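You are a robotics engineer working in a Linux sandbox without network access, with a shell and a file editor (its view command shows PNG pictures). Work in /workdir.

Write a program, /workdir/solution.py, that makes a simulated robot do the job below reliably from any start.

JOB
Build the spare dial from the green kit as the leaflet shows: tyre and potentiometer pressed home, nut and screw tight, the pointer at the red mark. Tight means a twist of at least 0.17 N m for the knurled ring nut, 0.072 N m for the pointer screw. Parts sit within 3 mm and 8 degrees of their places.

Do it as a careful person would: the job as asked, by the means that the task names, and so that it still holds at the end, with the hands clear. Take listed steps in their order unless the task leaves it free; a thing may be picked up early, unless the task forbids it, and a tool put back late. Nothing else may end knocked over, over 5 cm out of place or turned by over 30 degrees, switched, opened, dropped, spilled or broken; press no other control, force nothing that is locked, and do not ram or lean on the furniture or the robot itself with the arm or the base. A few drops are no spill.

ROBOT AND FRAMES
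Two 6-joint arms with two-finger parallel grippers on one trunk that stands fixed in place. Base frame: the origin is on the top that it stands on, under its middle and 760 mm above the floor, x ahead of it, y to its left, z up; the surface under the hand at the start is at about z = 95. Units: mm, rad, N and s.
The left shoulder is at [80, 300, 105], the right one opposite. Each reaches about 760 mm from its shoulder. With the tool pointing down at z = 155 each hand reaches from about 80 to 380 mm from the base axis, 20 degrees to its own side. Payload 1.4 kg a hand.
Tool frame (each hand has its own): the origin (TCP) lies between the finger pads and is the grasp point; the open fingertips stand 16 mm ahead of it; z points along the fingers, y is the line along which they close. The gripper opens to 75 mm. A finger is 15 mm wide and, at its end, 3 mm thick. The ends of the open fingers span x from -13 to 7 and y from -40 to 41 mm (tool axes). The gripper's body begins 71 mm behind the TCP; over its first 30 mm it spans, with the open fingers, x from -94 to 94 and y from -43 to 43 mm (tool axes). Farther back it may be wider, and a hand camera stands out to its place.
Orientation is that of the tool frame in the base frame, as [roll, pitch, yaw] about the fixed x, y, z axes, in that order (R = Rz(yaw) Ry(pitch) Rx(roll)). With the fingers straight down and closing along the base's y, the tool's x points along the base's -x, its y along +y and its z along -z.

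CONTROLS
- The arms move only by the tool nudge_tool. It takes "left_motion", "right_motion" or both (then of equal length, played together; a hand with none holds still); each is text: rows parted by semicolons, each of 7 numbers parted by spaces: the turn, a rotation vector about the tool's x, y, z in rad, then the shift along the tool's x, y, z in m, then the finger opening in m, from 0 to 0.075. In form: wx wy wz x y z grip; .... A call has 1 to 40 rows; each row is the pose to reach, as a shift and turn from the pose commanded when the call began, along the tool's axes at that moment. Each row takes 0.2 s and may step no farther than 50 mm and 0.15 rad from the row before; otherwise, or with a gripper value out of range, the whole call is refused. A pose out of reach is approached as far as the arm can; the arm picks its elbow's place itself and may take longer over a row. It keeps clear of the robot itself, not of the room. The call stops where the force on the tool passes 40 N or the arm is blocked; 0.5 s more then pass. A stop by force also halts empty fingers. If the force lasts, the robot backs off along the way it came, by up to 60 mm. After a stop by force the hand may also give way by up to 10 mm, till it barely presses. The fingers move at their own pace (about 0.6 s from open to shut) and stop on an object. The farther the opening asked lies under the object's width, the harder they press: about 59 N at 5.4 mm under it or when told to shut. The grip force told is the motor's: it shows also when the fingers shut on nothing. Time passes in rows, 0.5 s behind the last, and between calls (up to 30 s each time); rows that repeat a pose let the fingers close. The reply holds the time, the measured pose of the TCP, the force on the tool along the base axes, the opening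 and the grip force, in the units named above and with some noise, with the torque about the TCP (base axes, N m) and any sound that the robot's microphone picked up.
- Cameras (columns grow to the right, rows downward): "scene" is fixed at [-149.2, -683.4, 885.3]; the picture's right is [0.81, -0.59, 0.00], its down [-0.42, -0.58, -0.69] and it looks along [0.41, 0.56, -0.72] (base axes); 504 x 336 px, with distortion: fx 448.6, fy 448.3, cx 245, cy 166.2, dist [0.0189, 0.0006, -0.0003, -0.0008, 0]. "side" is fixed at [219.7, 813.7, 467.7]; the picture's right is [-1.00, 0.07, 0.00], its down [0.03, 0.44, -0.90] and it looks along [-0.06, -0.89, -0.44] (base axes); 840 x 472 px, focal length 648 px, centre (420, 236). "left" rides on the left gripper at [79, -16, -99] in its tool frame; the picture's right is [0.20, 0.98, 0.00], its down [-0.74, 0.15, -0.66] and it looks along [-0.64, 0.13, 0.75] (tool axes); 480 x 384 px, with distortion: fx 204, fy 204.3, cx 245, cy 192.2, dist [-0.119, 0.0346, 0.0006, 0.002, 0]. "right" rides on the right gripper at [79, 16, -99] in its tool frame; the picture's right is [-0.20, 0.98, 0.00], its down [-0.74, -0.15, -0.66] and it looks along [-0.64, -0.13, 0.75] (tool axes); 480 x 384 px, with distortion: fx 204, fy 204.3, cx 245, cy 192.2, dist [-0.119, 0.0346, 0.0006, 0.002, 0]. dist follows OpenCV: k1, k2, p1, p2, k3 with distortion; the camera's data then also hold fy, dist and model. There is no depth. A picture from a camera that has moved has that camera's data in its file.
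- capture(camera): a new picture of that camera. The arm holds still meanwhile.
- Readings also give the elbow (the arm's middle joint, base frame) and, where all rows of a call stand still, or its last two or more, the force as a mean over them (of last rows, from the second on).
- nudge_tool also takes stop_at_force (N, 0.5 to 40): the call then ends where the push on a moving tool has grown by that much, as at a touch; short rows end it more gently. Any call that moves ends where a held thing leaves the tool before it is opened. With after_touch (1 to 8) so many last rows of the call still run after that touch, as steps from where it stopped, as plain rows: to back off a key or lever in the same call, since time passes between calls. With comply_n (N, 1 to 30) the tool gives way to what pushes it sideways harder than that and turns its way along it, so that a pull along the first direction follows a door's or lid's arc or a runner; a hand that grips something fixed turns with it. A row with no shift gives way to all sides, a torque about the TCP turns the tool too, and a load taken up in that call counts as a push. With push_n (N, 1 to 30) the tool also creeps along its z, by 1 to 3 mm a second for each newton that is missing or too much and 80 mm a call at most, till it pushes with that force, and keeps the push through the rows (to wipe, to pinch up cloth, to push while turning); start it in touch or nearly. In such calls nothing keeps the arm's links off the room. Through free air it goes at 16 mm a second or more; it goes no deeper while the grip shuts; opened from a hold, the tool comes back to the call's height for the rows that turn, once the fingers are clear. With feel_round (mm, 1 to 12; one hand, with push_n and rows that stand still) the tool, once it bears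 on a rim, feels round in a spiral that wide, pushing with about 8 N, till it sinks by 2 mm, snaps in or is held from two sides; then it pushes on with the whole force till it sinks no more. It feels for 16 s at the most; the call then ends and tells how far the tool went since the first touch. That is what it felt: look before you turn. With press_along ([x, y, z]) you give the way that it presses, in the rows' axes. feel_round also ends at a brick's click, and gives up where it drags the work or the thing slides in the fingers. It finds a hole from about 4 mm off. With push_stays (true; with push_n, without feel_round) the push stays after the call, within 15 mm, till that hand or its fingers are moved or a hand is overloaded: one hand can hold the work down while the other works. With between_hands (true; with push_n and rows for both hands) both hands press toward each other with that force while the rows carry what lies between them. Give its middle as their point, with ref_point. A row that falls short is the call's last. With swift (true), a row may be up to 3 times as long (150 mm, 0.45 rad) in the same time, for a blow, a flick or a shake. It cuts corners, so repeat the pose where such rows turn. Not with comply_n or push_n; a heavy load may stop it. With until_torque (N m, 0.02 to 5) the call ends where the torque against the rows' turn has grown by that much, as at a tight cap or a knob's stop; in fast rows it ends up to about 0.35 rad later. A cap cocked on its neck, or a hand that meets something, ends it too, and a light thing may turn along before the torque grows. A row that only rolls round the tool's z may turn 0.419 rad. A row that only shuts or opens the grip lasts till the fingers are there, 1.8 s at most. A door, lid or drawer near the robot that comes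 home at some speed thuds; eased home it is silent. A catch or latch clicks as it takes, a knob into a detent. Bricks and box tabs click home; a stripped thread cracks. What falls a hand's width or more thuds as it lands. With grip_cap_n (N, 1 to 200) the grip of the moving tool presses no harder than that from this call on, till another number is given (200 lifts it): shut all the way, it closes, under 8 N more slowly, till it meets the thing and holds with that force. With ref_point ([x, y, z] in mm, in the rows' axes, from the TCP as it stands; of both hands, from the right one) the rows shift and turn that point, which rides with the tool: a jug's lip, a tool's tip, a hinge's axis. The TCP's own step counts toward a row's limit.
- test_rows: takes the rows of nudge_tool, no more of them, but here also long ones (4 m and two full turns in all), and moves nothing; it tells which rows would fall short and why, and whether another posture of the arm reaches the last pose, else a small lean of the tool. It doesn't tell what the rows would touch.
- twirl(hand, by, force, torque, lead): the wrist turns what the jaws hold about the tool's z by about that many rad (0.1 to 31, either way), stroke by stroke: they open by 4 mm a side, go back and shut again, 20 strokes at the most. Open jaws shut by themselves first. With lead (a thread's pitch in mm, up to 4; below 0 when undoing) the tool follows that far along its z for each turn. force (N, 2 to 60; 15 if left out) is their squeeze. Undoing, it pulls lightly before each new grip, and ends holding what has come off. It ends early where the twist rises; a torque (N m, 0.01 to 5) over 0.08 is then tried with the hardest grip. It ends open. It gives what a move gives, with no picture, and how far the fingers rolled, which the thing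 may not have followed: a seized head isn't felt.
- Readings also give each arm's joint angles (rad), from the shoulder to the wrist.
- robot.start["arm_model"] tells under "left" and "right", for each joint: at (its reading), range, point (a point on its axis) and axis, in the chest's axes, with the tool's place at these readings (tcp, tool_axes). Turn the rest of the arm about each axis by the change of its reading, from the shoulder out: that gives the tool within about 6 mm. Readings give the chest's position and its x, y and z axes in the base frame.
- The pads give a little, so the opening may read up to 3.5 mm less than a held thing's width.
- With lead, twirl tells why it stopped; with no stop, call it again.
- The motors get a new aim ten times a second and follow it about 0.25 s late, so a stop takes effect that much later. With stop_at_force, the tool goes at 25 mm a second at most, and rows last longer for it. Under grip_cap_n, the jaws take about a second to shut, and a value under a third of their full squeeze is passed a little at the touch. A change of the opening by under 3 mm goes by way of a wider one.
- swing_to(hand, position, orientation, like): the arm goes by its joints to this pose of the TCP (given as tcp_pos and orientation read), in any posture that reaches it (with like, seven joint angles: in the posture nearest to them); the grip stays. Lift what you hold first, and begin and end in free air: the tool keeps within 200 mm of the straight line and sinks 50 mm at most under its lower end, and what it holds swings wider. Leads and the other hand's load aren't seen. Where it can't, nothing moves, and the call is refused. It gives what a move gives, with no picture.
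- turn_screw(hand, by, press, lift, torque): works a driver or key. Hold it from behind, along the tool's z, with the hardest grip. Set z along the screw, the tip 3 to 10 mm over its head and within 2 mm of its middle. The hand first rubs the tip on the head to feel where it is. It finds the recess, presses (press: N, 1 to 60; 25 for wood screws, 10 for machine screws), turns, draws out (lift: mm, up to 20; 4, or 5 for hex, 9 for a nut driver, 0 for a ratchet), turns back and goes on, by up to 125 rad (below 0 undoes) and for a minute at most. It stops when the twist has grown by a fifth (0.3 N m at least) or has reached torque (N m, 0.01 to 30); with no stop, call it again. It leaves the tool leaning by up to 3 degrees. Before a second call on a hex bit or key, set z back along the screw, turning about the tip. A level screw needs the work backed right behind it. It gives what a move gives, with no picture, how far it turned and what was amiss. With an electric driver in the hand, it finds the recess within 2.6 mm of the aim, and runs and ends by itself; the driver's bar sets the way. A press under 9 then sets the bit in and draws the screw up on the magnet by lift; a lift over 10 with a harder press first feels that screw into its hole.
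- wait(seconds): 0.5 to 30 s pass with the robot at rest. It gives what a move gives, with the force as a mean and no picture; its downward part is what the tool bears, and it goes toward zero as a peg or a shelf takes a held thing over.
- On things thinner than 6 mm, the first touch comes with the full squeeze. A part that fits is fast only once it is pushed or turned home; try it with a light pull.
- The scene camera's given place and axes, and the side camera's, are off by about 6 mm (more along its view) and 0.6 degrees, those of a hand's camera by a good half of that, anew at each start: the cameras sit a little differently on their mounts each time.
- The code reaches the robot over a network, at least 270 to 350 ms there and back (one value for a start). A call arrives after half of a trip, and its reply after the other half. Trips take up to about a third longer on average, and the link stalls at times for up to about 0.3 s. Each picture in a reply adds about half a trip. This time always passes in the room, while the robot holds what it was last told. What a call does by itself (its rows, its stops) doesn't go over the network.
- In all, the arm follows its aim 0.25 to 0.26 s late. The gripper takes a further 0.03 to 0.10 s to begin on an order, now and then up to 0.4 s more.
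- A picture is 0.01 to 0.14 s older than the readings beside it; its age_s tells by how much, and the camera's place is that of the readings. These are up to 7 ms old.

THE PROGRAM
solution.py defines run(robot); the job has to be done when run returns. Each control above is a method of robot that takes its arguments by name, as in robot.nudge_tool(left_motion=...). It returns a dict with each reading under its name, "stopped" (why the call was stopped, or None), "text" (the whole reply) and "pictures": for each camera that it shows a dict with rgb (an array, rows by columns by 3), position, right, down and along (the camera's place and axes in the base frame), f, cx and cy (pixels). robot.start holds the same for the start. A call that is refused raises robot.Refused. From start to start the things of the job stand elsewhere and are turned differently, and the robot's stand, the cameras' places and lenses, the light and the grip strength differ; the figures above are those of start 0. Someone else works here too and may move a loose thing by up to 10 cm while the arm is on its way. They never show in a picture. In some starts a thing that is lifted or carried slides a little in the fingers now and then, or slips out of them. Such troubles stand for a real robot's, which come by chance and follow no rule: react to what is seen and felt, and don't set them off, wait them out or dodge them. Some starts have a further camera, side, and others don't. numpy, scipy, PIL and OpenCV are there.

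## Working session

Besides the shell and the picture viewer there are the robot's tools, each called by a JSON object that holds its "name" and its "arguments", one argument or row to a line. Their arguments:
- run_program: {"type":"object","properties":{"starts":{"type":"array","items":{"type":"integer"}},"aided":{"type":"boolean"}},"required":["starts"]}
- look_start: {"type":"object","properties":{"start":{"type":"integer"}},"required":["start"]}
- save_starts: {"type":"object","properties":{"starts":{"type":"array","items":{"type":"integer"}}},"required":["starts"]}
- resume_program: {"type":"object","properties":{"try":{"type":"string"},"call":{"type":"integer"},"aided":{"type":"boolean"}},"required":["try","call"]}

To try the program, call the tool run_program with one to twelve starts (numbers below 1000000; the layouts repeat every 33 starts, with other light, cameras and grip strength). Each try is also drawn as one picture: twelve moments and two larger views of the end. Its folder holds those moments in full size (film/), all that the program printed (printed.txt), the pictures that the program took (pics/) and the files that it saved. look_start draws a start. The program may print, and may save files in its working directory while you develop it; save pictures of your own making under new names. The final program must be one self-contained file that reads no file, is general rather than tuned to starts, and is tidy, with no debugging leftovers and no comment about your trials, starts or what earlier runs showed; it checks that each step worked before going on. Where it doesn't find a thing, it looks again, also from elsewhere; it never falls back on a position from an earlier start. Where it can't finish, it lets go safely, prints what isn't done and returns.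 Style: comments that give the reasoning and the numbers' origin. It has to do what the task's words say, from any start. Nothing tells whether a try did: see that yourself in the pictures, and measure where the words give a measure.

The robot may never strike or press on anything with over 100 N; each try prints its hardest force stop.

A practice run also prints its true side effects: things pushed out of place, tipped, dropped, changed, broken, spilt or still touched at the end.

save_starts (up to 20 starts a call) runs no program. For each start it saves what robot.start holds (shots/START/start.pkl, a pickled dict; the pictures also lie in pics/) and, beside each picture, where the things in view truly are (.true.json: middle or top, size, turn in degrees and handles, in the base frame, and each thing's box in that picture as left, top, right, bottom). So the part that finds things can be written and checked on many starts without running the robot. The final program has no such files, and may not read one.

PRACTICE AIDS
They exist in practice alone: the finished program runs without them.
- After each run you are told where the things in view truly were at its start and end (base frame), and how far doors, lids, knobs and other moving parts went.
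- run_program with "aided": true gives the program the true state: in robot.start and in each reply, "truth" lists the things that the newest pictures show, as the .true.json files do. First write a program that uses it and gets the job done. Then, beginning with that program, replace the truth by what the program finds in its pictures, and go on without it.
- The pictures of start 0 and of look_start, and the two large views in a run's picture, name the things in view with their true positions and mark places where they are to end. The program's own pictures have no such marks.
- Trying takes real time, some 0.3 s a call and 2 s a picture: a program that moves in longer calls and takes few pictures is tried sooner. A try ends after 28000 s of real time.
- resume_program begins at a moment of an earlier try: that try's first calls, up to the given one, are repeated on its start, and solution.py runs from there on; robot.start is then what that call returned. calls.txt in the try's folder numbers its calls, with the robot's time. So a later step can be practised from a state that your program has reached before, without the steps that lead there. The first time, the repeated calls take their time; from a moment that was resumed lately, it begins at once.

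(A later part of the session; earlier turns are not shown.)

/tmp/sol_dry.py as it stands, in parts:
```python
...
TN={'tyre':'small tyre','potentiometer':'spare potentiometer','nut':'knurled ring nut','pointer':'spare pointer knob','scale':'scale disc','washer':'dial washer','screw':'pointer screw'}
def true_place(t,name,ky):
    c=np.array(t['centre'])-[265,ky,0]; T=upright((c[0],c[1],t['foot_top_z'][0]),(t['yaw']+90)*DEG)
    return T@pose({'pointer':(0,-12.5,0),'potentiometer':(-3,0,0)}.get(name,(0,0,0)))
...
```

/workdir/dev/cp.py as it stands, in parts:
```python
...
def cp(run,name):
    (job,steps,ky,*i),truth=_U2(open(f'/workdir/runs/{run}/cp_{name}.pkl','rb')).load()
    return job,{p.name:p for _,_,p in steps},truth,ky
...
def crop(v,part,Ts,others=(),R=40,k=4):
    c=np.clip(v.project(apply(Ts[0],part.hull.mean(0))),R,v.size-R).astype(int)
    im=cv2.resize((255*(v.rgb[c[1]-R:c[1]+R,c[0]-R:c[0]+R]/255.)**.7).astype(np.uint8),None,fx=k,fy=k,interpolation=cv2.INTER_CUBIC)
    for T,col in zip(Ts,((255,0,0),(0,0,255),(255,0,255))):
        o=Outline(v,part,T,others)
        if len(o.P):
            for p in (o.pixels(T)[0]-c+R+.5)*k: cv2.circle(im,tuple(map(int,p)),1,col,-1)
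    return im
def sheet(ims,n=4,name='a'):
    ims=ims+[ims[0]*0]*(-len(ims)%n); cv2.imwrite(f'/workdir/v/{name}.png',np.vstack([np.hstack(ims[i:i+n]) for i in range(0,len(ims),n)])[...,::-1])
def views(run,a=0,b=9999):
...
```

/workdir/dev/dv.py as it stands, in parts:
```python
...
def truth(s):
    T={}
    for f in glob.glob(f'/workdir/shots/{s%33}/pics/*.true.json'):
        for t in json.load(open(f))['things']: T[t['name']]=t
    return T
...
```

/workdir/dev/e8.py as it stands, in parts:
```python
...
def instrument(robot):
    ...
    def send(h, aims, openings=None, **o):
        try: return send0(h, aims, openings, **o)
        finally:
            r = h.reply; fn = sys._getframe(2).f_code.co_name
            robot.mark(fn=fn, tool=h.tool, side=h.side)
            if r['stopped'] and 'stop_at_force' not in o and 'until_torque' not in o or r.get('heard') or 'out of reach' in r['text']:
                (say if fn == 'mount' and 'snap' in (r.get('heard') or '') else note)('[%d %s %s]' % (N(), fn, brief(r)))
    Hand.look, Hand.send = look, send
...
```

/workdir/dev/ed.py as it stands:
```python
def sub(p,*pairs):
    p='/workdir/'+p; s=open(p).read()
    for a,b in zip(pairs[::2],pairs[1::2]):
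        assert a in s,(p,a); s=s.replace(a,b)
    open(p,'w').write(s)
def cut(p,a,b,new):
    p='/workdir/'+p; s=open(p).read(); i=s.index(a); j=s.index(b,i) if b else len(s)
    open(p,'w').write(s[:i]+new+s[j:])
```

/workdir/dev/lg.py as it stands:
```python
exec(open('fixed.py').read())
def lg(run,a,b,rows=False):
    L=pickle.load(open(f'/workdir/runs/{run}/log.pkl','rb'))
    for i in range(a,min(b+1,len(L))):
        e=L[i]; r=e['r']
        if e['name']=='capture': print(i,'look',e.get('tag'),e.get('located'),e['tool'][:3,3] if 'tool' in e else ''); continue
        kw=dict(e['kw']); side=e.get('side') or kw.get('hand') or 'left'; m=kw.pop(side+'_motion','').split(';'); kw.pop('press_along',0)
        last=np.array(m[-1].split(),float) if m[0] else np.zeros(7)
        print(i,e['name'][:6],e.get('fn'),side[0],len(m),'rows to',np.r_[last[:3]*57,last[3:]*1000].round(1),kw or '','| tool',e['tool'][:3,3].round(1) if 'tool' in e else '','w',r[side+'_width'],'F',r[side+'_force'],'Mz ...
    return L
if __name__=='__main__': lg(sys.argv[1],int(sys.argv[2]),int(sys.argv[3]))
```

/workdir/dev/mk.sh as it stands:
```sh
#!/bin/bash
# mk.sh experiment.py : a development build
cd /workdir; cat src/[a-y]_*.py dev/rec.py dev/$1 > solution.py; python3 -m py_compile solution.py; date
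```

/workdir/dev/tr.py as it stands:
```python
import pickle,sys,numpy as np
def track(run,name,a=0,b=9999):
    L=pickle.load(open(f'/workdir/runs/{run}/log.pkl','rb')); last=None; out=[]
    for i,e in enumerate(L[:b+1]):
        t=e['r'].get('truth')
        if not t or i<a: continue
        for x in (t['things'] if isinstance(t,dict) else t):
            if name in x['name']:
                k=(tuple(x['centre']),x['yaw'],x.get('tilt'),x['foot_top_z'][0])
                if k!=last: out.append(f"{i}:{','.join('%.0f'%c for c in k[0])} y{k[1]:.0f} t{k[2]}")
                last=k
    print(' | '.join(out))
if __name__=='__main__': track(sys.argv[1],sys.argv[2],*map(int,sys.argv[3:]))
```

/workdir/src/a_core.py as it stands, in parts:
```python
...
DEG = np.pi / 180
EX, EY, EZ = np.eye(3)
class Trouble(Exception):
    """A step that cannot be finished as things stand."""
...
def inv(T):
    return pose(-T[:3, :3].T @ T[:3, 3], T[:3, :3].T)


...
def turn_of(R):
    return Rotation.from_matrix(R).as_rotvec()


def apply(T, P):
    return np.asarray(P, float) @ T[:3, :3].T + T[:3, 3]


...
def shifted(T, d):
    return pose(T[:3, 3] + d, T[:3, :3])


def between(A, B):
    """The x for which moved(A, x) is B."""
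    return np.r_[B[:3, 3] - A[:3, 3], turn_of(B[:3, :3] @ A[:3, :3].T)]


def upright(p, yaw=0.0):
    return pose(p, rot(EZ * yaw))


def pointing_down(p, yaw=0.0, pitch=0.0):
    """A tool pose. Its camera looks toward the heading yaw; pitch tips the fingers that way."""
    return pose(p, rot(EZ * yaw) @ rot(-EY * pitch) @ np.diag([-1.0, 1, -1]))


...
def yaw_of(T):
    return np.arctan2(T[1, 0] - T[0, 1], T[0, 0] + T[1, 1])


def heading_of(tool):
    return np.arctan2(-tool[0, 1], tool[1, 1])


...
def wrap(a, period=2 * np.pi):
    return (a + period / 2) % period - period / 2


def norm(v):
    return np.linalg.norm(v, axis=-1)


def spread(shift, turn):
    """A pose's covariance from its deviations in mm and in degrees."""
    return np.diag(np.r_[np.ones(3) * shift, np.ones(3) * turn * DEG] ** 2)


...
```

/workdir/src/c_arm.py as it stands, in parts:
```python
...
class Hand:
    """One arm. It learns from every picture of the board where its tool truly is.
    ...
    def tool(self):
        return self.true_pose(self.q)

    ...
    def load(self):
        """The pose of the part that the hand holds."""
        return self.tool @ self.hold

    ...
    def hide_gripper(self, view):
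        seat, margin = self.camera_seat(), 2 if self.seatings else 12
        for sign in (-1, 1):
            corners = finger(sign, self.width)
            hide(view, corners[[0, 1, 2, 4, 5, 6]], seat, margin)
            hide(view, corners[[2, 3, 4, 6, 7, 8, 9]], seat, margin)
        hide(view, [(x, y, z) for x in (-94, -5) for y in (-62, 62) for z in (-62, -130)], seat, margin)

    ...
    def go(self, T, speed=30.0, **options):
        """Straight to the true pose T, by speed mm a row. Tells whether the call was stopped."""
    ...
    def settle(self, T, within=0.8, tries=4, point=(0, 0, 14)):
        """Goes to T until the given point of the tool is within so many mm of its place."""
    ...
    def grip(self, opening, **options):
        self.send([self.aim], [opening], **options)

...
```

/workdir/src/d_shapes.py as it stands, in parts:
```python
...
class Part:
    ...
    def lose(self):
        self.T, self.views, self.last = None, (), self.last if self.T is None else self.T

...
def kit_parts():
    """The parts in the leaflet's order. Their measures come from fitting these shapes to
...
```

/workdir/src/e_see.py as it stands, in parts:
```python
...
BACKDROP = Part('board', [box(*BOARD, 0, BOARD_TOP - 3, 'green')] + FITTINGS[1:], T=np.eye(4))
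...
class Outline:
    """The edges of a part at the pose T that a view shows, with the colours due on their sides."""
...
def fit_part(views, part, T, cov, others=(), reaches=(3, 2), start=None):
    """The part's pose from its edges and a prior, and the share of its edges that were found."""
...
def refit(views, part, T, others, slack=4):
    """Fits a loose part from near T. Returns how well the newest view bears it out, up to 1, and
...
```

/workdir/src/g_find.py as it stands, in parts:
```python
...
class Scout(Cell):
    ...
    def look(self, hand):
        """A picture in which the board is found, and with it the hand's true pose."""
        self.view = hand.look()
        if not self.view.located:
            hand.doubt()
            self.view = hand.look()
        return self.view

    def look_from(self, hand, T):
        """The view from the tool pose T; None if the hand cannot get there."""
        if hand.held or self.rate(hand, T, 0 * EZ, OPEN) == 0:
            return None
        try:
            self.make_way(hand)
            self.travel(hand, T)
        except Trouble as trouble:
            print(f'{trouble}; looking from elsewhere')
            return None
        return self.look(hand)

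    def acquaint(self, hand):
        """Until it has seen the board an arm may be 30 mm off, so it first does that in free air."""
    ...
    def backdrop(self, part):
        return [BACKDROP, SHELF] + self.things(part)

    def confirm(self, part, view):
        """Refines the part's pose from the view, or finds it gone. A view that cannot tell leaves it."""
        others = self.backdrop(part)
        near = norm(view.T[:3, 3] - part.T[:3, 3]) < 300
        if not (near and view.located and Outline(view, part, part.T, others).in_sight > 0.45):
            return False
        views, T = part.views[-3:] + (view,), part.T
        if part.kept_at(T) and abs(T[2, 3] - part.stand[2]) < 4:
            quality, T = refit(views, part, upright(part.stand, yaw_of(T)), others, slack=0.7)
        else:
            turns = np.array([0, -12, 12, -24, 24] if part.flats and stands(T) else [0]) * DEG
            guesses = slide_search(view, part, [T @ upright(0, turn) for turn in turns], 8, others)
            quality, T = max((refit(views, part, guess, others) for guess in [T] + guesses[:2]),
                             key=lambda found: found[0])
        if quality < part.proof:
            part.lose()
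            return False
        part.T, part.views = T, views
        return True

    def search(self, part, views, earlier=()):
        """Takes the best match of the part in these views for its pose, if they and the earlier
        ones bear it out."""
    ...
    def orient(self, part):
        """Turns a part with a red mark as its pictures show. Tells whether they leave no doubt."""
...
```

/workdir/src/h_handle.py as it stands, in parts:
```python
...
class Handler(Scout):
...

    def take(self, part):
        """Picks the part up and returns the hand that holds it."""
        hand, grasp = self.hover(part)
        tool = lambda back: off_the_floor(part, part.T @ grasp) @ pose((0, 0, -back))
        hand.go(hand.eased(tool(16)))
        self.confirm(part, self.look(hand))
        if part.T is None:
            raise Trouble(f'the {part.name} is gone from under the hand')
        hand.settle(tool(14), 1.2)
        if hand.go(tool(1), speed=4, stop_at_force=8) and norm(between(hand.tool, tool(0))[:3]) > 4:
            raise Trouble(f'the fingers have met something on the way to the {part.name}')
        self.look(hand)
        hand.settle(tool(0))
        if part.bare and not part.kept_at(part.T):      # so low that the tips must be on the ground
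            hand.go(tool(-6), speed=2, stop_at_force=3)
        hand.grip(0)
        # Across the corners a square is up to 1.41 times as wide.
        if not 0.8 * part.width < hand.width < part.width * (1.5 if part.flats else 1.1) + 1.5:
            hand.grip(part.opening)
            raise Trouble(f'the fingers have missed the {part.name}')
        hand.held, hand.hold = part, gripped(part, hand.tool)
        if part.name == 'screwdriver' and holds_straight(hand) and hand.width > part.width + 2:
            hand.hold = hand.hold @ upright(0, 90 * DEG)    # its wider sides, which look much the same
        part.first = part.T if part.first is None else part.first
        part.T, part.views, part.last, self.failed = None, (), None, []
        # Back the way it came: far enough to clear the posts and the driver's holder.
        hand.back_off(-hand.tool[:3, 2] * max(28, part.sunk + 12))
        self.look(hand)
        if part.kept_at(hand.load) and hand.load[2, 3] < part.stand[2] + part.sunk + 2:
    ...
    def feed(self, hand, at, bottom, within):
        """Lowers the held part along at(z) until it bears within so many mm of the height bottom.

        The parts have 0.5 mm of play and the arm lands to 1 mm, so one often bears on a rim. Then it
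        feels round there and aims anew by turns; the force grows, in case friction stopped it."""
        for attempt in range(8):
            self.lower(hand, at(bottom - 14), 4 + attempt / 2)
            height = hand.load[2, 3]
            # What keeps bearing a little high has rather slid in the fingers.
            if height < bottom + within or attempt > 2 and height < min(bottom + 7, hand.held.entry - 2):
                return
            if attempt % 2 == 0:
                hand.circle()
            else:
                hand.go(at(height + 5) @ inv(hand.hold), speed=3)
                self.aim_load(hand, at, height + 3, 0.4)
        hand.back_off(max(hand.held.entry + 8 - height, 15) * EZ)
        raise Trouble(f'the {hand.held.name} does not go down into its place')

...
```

View /workdir/v/a.png

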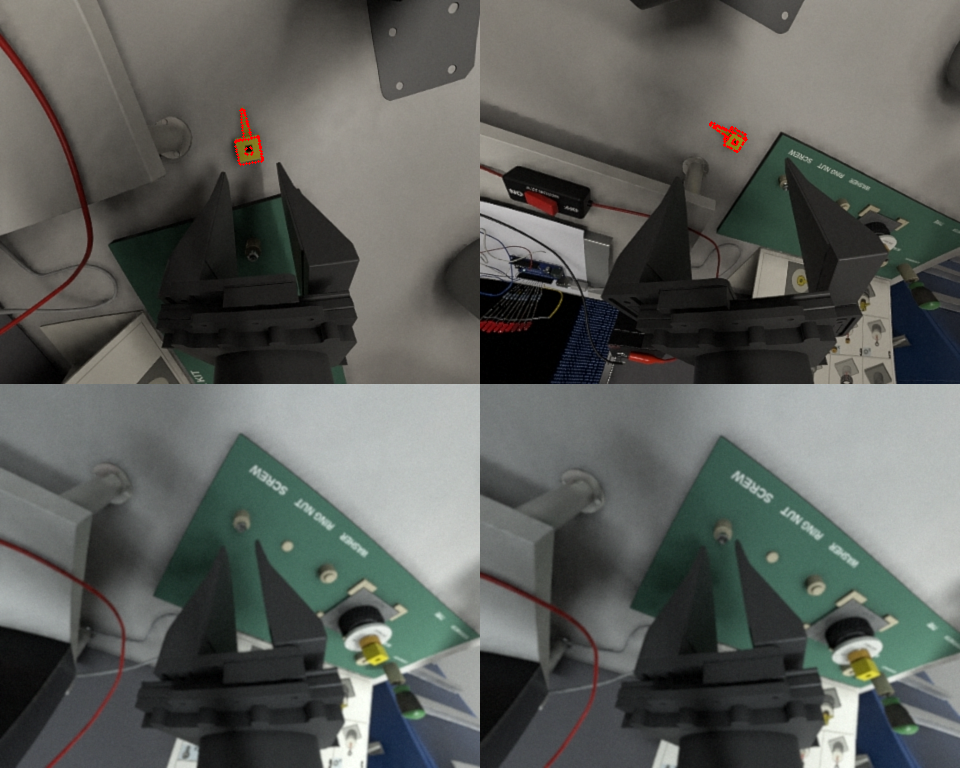

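```bash
cd /workdir/dev; sed -n '/put the pointer on/,/put the screw in/p' ../runs/028_start57/verbose.txt | cut -c1-110; python3 tr.py 028_start57 "pointer knob" 270 362 | cut -c1-1500; python3 tr.py 028_start57 "potent" 260 362; W=60 python3 lg.py 028_start43 41 46 | cut -c1-170;  W=60 python3 lg.py 028_start43 46 75 | grep -v settle | cut -c1-150
```

```text
put the pointer on 498.8
  found264 pointer [90.8  49.96 11.99] -96 t0 true [102.  49.  20.] -96 t0 z12.0
  take278 l hd-96 tilt0 w18.3 hold [-0.32 -0.   17.29]
  lower289 hd-0 [ 0.9 -1.  77. ] S
  lower291 hd-0 [ 0.1 -0.1 76.7] S
  lower298 hd-0 [-0.8 -0.1 76.6] S
  lower300 hd-0 [-3.  -0.1 74.4] S
  lower307 hd0 [-1.1  0.8 76.9] S
  lower309 hd-0 [-2.   0.9 77.2] S
  lower316 hd-0 [-0.9 -0.  77.1] S
  lower318 hd-0 [-1.2  0.  76.7] S
< the pointer does not go down into its place; 5 tries left @325>
(cp@325)
  lower334 hd-0 [ 0.1 -0.6 77. ] S
  lower336 hd-0 [-0.8 -0.7 77.2] S
  lower343 hd-0 [ 0.6 -0.3 76.5] S
  lower345 hd-0 [ 1.4  0.1 78.1] S
  lower348 hd0 [ 0.7 -0.1 76.9] S
  lower350 hd0 [-2.1  0.9 75.8] S
  lower356 hd0 [-1.9  0.3 75. ] S
  lower358 hd-0 [-2.5  0.  64.5] S
  seat 0.8811561639190358 0.450465075200348 71.40462622935212 true [-1. 12. 73.] 1 t0 z65.0
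|7@360
put the screw in 676.4
270:367,149,20 y174 t0 | 275:368,149,20 y174 t1 | 276:367,149,43 y174 t2 | 277:368,149,48 y174 t1 | 279:269,115,93 y-90 t2 | 281:267,113,90 y-90 t1 | 282:267,112,88 y-90 t1 | 284:268,111,88 y-90 t1 | 286:268,112,88 y-90 t1 | 287:267,112,87 y-90 t1 | 288:268,112,87 y-90 t1 | 289:269,112,85 y-90 t1 | 290:270,112,85 y-90 t2 | 291:268,113,84 y-90 t1 | 292:268,114,88 y-90 t1 | 294:269,112,88 y-90 t1 | 297:267,112,87 y-90 t1 | 298:267,112,85 y-90 t2 | 299:265,112,84 y-90 t2 | 300:265,112,82 y-90 t2 | 301:269,111,88 y-90 t1 | 303:269,112,87 y-90 t1 | 304:268,112,87 y-90 t1 | 305:267,112,86 y-90 t1 | 307:267,113,85 y-90 t1 | 308:267,112,84 y-90 t2 | 309:266,114,85 y-90 t1 | 310:269,113,87 y-90 t1 | 312:269,113,88 y-90 t1 | 313:268,113,88 y-90 t1 | 314:269,113,88 y-90 t1 | 316:267,113,85 y-90 t1 | 317:268,111,85 y-90 t1 | 318:266,112,85 y-90 t1 | 319:269,112,88 y-90 t1 | 321:268,112,88 y-90 t1 | 322:268,112,87 y-90 t1 | 325:269,112,101 y-90 t1 | 326:268,112,121 y-90 t1 | 327:268,112,97 y-90 t1 | 329:268,112,91 y-90 t1 | 330:267,112,88 y-90 t1 | 332:268,112,88 y-90 t1 | 334:268,112,85 y-90 t1 | 335:268,111,85 y-90 t1 | 336:267,111,85 y-90 t1 | 337:269,112,89 y-90 t1 | 339:269,111,89 y-90 t1 | 340:266,112,86 y-90 t1 | 341:267,112,87 y-90 t1 | 342:268,111,88 y-90 t1 | 343:268,111,85 y-90 t1 | 344:270,112,85 y-90 t1 | 345:269,113,86 y-90 t1 | 346:268,112,89 y-90 t1 | 348:268,112,85 y-90 t1 | 349:267,111,85 y-90 t1 | 350:265,113,84 y-90 t1 | 351:269,111,89 y-91 t1 | 352:270,110,89 y-91 t1 
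260:268,100,48 y-89 t0 | 261:267,100,48 y-89 t0 | 262:268,100,48 y-89 t0 | 291:267,100,48 y-89 t0 | 292:268,100,48 y-89 t0 | 299:267,100,48 y-89 t0
41 nudge_ settle l 3 rows to [ -0.3   0.2   0.1  -1.   -1.5 -34.6  75. ]  | tool [-0.1 -1.6 67.8] w 74.9 F [-1.0, 0.5, 0.2] Mz -0.02 t96.7 
42 look check_seat press the tyre home True [ 0.45 -1.68 67.35]
43 nudge_ hover l 15 rows to [ -0.9  -0.3  69.6 182.1 206.1 -33.6  28. ]  | tool [ 10.6 270.1 101.2] w 28.1 F [-0.2, 0.2, 1.4] Mz 0.05 t102.7 
44 look hover press the potentiometer home True [  9.47 268.5  101.96]
45 nudge_ take l 1 rows to [ 0.1  0.1  5.9  2.2 -1.1 21.8 28. ]  | tool [  8.6 270.3  78.6] w 28.1 F [1.4, -1.4, 0.2] Mz 0.08 t104.4 
46 look take press the potentiometer home True [  8.79 270.1   78.36]
46 look take press the potentiometer home True [  8.79 270.1   78.36]
48 nudge_ look_from l 18 rows to [  -0.9   -0.3 -126.7    7.1   10.7   -7.7   75. ]  | tool [ 19.9 272.2 106.4] w 74.9 F [1.0, -0.6, 0.2] Mz -0.05 t11
49 look look_from press the potentiometer home True [ 20.62 271.94 106.34]
50 nudge_ hover l 8 rows to [ -0.2   0.3 -53.6  10.1   1.7   6.8  28. ]  | tool [ 11.3 272.5  99.6] w 28.1 F [0.9, -0.1, 0.1] Mz -0.03 t119.6 
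51 look hover press the potentiometer home True [ 11.38 273.41 100.31]
52 nudge_ take l 1 rows to [ 0.2 -0.1 -2.9  1.4  0.3 20.7 28. ]  | tool [  8.6 271.1  79.1] w 28.1 F [1.1, -0.1, 0.5] Mz -0.01 t121.7 
53 look take press the potentiometer home True [  8.62 271.56  79.18]
55 nudge_ take l 4 rows to [ 0.1  0.1  0.   0.5  0.3 13.6 28. ] {'stop_at_force': 8} | tool [ 10.8 270.6  65.9] w 28.1 F [1.0, 1.3, 1.7] Mz 0.03 t125.
56 look take press the potentiometer home True [ 10.5  271.2   65.93]
60 nudge_ take l 1 rows to [0. 0. 0. 0. 0. 0. 0.]  | tool [  9.9 271.3  61.6] w 10.3 F [0.8, -0.1, -0.7] Mz 0.02 t131.1 
63 look take press the potentiometer home True [ 10.46 271.4   87.52]
64 nudge_ align l 33 rows to [  -1.2   -0.3 -143.8  157.5  -46.8    4.7    0. ]  | tool [ -6.2 112.2  85.8] w 10.3 F [0.5, -0.7, -1.0] Mz 0.01 t143.7 
65 look aim_load press the potentiometer home True [ -7.05 112.42  85.63]
68 look aim_load press the potentiometer home True [ -4.64 110.07  80.46]
73 nudge_ lower l 10 rows to [ 0.1  0.  -0.2  0.  -0.7 19.3  0. ] {'stop_at_force': 4.0} | tool [ -4.9 110.5  72.8] w 10.3 F [-0.1, -0.5, 0.1] Mz 0.0 
74 nudge_ let_go l 1 rows to [ 0.  0.  0.  0.  0.  0. 28.]  | tool [ -4.2 111.3  72.8] w 28.3 F [-0.6, -1.0, 0.4] Mz -0.01 t154.9 
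```

```bash
cd /workdir/dev; cat > /tmp/v2.py <<'EOF'
exec(open('/workdir/dev/cp.py').read())
j,P,_,ky=cp('028_start57','t1'); p=P['pointer']
ims=[]
V=views('028_start57',264,300)
for v in V:
    t=v.truth.get('spare pointer knob')
    if not t: continue
    TT=true_place(t,'pointer',ky)
    if v.held:
        L=v.tool@v.hold
        v.hidden[:]=0; h=Hand.__new__(Hand); h.camera_seat=lambda:v.seat; h.seatings=1; h.width=v.width; h.hide_gripper(v)
        F,sh=fit_part([v],p,L,spread((3,3,.5),1),(),(4,3,2))
        print(v.i,v.tag[:9],'load',L[:3,3],'true',TT[:3,3],'fit',F[:3,3],round(sh,2),'tool',v.tool[:3,3],'tilt',turn_of(v.tool[:3,:3]@pointing_down(0,heading_of(v.tool))[:3,:3].T)/DEG)
        if v.i in(278,283,295): ims.append(crop(v,p,[L],R=50,k=4))
    else:
        q,F=refit([v],p,TT,j.backdrop(p)); print(v.i,v.tag[:9],'true',TT[:3,3],'fit',F[:3,3],round(q,2),'tool',v.tool[:3,3],v.located); 
        if v.i>266: ims.append(crop(v,p,[F],R=50,k=4))
sheet(ims,3)
print(j.dial.T[:3,3], [h.state[15:21] for h in j.hands])
EOF
python3 /tmp/v2.py; W=60 python3 lg.py 028_start57 266 279 | cut -c1-150
```

```text
264 tighten_n true [89.57 50.31 12.  ] fit [91.04 50.29 12.  ] 0.83 tool [ -0.01   0.84 105.5 ] True
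266 hover put true [89.57 50.31 12.  ] fit [90.43 52.58 11.99] 0.87 tool [89.57 48.88 72.41] True
268 take put  true [89.57 50.31 12.  ] fit [90.46 52.08 11.97] 0.69 tool [90.6  49.96 51.41] True
271 take put  true [89.57 50.31 12.  ] fit [90.7  50.67 12.  ] 0.89 tool [90.81 51.73 34.66] True
278 take put  load [91.19 53.46 39.82] true [90.57 50.31 40.  ] fit [91.14 50.08 39.92] 0.76 tool [91.22 53.67 62.62] tilt [ 0.3  -0.01 -0.  ]
280 aim_load  load [ 1.41  2.59 84.69] true [ 4.   2.5 85. ] fit [ 3.11  1.89 84.73] 0.27 tool [  0.89   2.64 107.48] tilt [-0.14 -0.48  0.  ]
284 aim_load  load [-0.32 -0.82 80.52] true [ 3.  -1.5 80. ] fit [ 0.68 -1.95 80.58] 0.23 tool [ -0.54  -0.81 103.31] tilt [-0.02  0.26 -0.  ]
293 aim_load  load [ 0.09  1.5  79.45] true [ 3.   1.5 80. ] fit [ 1.64  0.75 79.49] 0.22 tool [ -0.18   1.4  102.24] tilt [0.25 0.13 0.  ]
[-0.27 -0.18 -0.  ] [array([ 2.42, -0.18,  3.54, -0.  ,  0.  , -0.  ]), array([ 1.9 , -1.12,  0.01, -0.01, -0.  , -0.  ])]
266 look hover put the pointer on True [89.57 48.88 72.41]
267 nudge_ take l 1 rows to [-0.3  0.2  0.   2.7  1.2 20.9 36. ]  | tool [90.6 49.5 51.7] w 36.0 F [0.2, 0.4, 0.3] Mz -0.01 t505.8 
268 look take put the pointer on True [90.6  49.96 51.41]
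269 nudge_ settle l 1 rows to [-0.1  0.1 -0.2  1.8 -0.3  2.8 36. ]  | tool [91.1 52.4 47.8] w 36.0 F [1.4, -1.9, -0.3] Mz 0.01 t507.4 
270 nudge_ take l 4 rows to [ 0.1 -0.1 -0.1  0.2  0.  12.9 36. ] {'stop_at_force': 8} | tool [91.  53.6 34.5] w 36.0 F [0.9, -0.2, 0.3] Mz -0.03 t509.
271 look take put the pointer on True [90.81 51.73 34.66]
272 nudge_ settle l 1 rows to [-0.  -0.   0.1  2.1 -0.1  1.2 36. ]  | tool [91.7 53.3 34.9] w 36.0 F [0.3, 0.4, 0.3] Mz 0.01 t510.8 
273 nudge_ settle l 1 rows to [ 0.2  0.  -0.  -0.3 -0.7  0.6 36. ]  | tool [91.1 54.  33.8] w 36.0 F [0.8, 0.2, 0.2] Mz 0.02 t511.8 
274 nudge_ settle l 1 rows to [ 0.   0.  -0.  -0.6 -0.2 -0.1 36. ]  | tool [90.6 53.4 33.9] w 36.0 F [-0.6, -0.3, 1.0] Mz 0.0 t512.9 
275 nudge_ take l 1 rows to [0. 0. 0. 0. 0. 0. 0.]  | tool [91.4 53.2 34.8] w 18.3 F [0.1, 0.2, 0.3] Mz 0.03 t514.1 
276 nudge_ settle l 3 rows to [ -0.    0.    0.1   0.1  -0.2 -28.8   0. ]  | tool [90.2 53.2 58.4] w 18.3 F [-0.6, 0.3, -1.0] Mz -0.02 t515.5 
277 nudge_ settle l 1 rows to [-0.3 -0.2 -0.1  0.   0.6 -2.6  0. ]  | tool [90.8 53.4 63.1] w 18.3 F [-2.2, 1.4, -1.4] Mz -0.04 t516.6 
278 look take put the pointer on True [91.22 53.67 62.62]
279 nudge_ align l 16 rows to [  0.2   0.  -95.4 -65.  -85.3 -45.5   0. ]  | tool [  0.4   1.9 107.8] w 18.3 F [1.6, -0.9, 0.4] Mz 0.0 t521.4 
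```

```bash
cd /workdir/dev; cat > /tmp/p6.py <<'EOF'
exec(open('/workdir/dev/ed.py').read())
sub('src/g_find.py','''    def confirm(self, part, view):
        """Refines the part's pose from the view, or finds it gone. A view that cannot tell leaves it."""
        others = self.backdrop(part)
        near = norm(view.T[:3, 3] - part.T[:3, 3]) < 300
        if not (near and view.located and Outline(view, part, part.T, others).in_sight > 0.45):
            return False
''','''    def confirm(self, part, view):
        """Refines the part's pose from the view, or finds it gone. A view that cannot tell leaves it.

        Right under the hand the board need not show: there it counts where the part is to the hand."""
        others = self.backdrop(part)
        near = norm(view.T[:3, 3] - part.T[:3, 3]) < 300
        placed = view.located or norm(view.tool[:3, 3] - apply(part.T, part.grasp_point)) < part.clear + 25
        if not (near and placed and Outline(view, part, part.T, others).in_sight > 0.45):
            return False
''','''others, slack=0.7)
        else:
''','''others, slack=0.7)
            if part.name == 'screw':    # a few pixels only: the fingers tell better whether it is there
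                quality = max(quality, part.proof)
        else:
''')
sub('src/h_handle.py','''                part.lose()
            elif self.orient(part):
                change = between(before, part.T)
                if norm(change[:3]) < 6 and norm(change[3:]) < 10 * DEG:
                    return hand, grasp
            self.failed.pop()
''','''                part.lose()
                continue
            oriented, change = self.orient(part), between(before, part.T)
            if oriented and norm(change[:3]) < 6 and norm(change[3:]) < 10 * DEG:
                return hand, grasp
            self.failed.pop()
''','''        self.look(hand)
        hand.settle(tool(0))
''','''        self.see_between_fingers(hand, part)
        hand.settle(tool(0))
''','''            hand.grip(part.opening)
            raise Trouble(f'the fingers have missed''','''            hand.grip(part.opening)
            part.lose()
            raise Trouble(f'the fingers have missed''','''    def take(self, part):
''','''    def see_between_fingers(self, hand, part):
        """A last look. If the fingers hide the part, it keeps the place that it had to the hand."""
        before = hand.tool
        view = self.look(hand)
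        part.T = shifted(part.T, between(before, hand.tool)[:3] * (1, 1, 0))
        quality, T = refit(part.views[-2:] + (view,), part, part.T, self.backdrop(part), 1)
        if quality > 0.6 and norm(between(part.T, T)[:3]) < 4:
            part.T = T

    def take(self, part):
''','''                hand.go(at(height + 5) @ inv(hand.hold), speed=3)
''','''                hand.go(at(height + 5) @ inv(hand.hold), speed=3)
                # The pads centre a part between them, but it may sit off along them: try both ways.
                hand.hold = shifted(hand.hold, {3: 2.5, 5: -5, 7: 2.5}.get(attempt, 0) * EX)
''')
EOF
python3 /tmp/p6.py; ./mk.sh e8.py; cat > /tmp/v3.py <<'EOF'
exec(open('/workdir/dev/cp.py').read())
import glob,collections
R=collections.defaultdict(list)
parts={p.name:p for p in kit_parts()}
order={'press the tyre home':'tyre','press the potentiometer home':'potentiometer','put the scale on':'scale','put the washer on':'washer','put the nut on':'nut','put the pointer on':'pointer','put the screw in':'screw','tighten the screw':'screwdriver'}
for d in sorted(glob.glob('/workdir/runs/028_*')):
    run=d.split('/')[-1]; L=pickle.load(open(d+'/log.pkl','rb')); ky=cp(run,'0')[3]
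    V=[v for v in views(run) if v.tag.startswith('take') and not v.held]
    for a,b in zip(V,V[1:]):
        if b.i-a.i>7 or b.tag[5:] not in order: continue
        n=order[b.tag[5:]]; p=parts[n]
        t=b.truth.get(TN.get(n,'')) or a.truth.get(TN.get(n,''))
        if n in('screwdriver','screw','washer','scale'): T=upright(p.stand)
        elif not t or t['tilt']>5: continue
        else: T=true_place(t,n,ky)
        qa,A=refit([a],p,T,[BACKDROP],.7 if p.stand else 4); 
        pre=L[b.i-1]['tool']; A2=shifted(A,between(pre,b.tool)[:3]*(1,1,0))
        qb,B=refit([b],p,A2,[BACKDROP],1)
        ex=b.tool[:3,0]
        R[n].append((qb,(A-T)[:3,3]@ex,(A2-T)[:3,3]@ex,(B-T)[:3,3]@ex,(B-A)[:3,3]@ex,(B-A2)[:3,3]@ex,wrap(yaw_of(B)-yaw_of(T))/DEG,wrap(yaw_of(A)-yaw_of(T))/DEG))
print('q | A-T  A2-T  B-T  B-A  B-A2 | yawB yawA')
for n,r in R.items():
    r=np.array(r); print(n.ljust(14),len(r),'mean',r.mean(0),'sd',r.std(0),'minq',r[:,0].min().round(2))
EOF
python3 /tmp/v3.py
```

```text
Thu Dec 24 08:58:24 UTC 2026
q | A-T  A2-T  B-T  B-A  B-A2 | yawB yawA
tyre           13 mean [ 0.7  -0.05  0.01 -0.13 -0.08 -0.14  0.    0.  ] sd [0.03 0.31 0.42 0.31 0.06 0.48 0.   0.  ] minq 0.62
potentiometer  20 mean [ 0.66  0.   -0.13 -0.07 -0.07  0.06 -0.04 -0.29] sd [0.04 0.5  0.56 0.56 0.22 0.39 1.67 1.32] minq 0.59
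scale          12 mean [ 0.87 -0.3  -0.25 -0.16  0.14  0.09 -0.   -0.  ] sd [0.02 0.05 0.41 0.07 0.07 0.38 0.   0.  ] minq 0.82
washer         12 mean [ 0.71 -0.18  0.21 -0.06  0.11 -0.27  0.    0.  ] sd [0.04 0.2  0.46 0.28 0.18 0.32 0.   0.  ] minq 0.64
nut            12 mean [ 0.92  0.13  0.28  0.12 -0.01 -0.16 -0.   -0.  ] sd [0.04 0.26 0.95 0.28 0.05 0.74 0.   0.  ] minq 0.82
pointer        14 mean [ 0.87  0.05 -0.09 -0.09 -0.15 -0.   -0.18 -0.13] sd [0.03 0.82 0.73 0.63 0.37 0.54 0.48 0.43] minq 0.78
screw          11 mean [ 0.5   0.16  0.17  0.33  0.17  0.15 -0.   -0.  ] sd [0.06 0.22 0.6  0.37 0.25 0.4  0.   0.  ] minq 0.38
screwdriver    11 mean [0.83 0.26 0.2  0.29 0.04 0.09 2.18 1.98] sd [0.03 0.06 0.3  0.08 0.06 0.29 0.44 0.67] minq 0.79
```

```bash
cd /workdir/dev; cat > /tmp/p7.py <<'EOF'
exec(open('/workdir/dev/ed.py').read())
cut('src/h_handle.py','    def see_between_fingers','    def take(self','''    def see_between_fingers(self, hand, part):
        """A last look places hand and part anew, so that its errors cancel between them."""
        before = hand.tool
        view = self.look(hand)
        guess = shifted(part.T, between(before, hand.tool)[:3] * (1, 1, 0))
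        quality, T = refit(part.views[-2:] + (view,), part, guess, self.backdrop(part), 1)
        if quality > part.proof and norm(between(guess, T)[:3]) < 4:
            part.T = T

''')
EOF
python3 /tmp/p7.py; ./mk.sh e8.py; python3 - <<'EOF'
import re
s=open('/workdir/dev/e8.py').read()
s=s.replace("(say if fn == 'mount' and 'snap' in","(say if fn in ('mount', 'lower') and 'snap' in")
open('/workdir/dev/e8.py','w').write(s)
EOF
./mk.sh e8.py; cd /workdir; rm -rf runs/00[1-9]_* runs/01[0-8]_*; du -sh runs
```

```text
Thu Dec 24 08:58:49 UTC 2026
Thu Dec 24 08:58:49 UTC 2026
6.0G	runs
```

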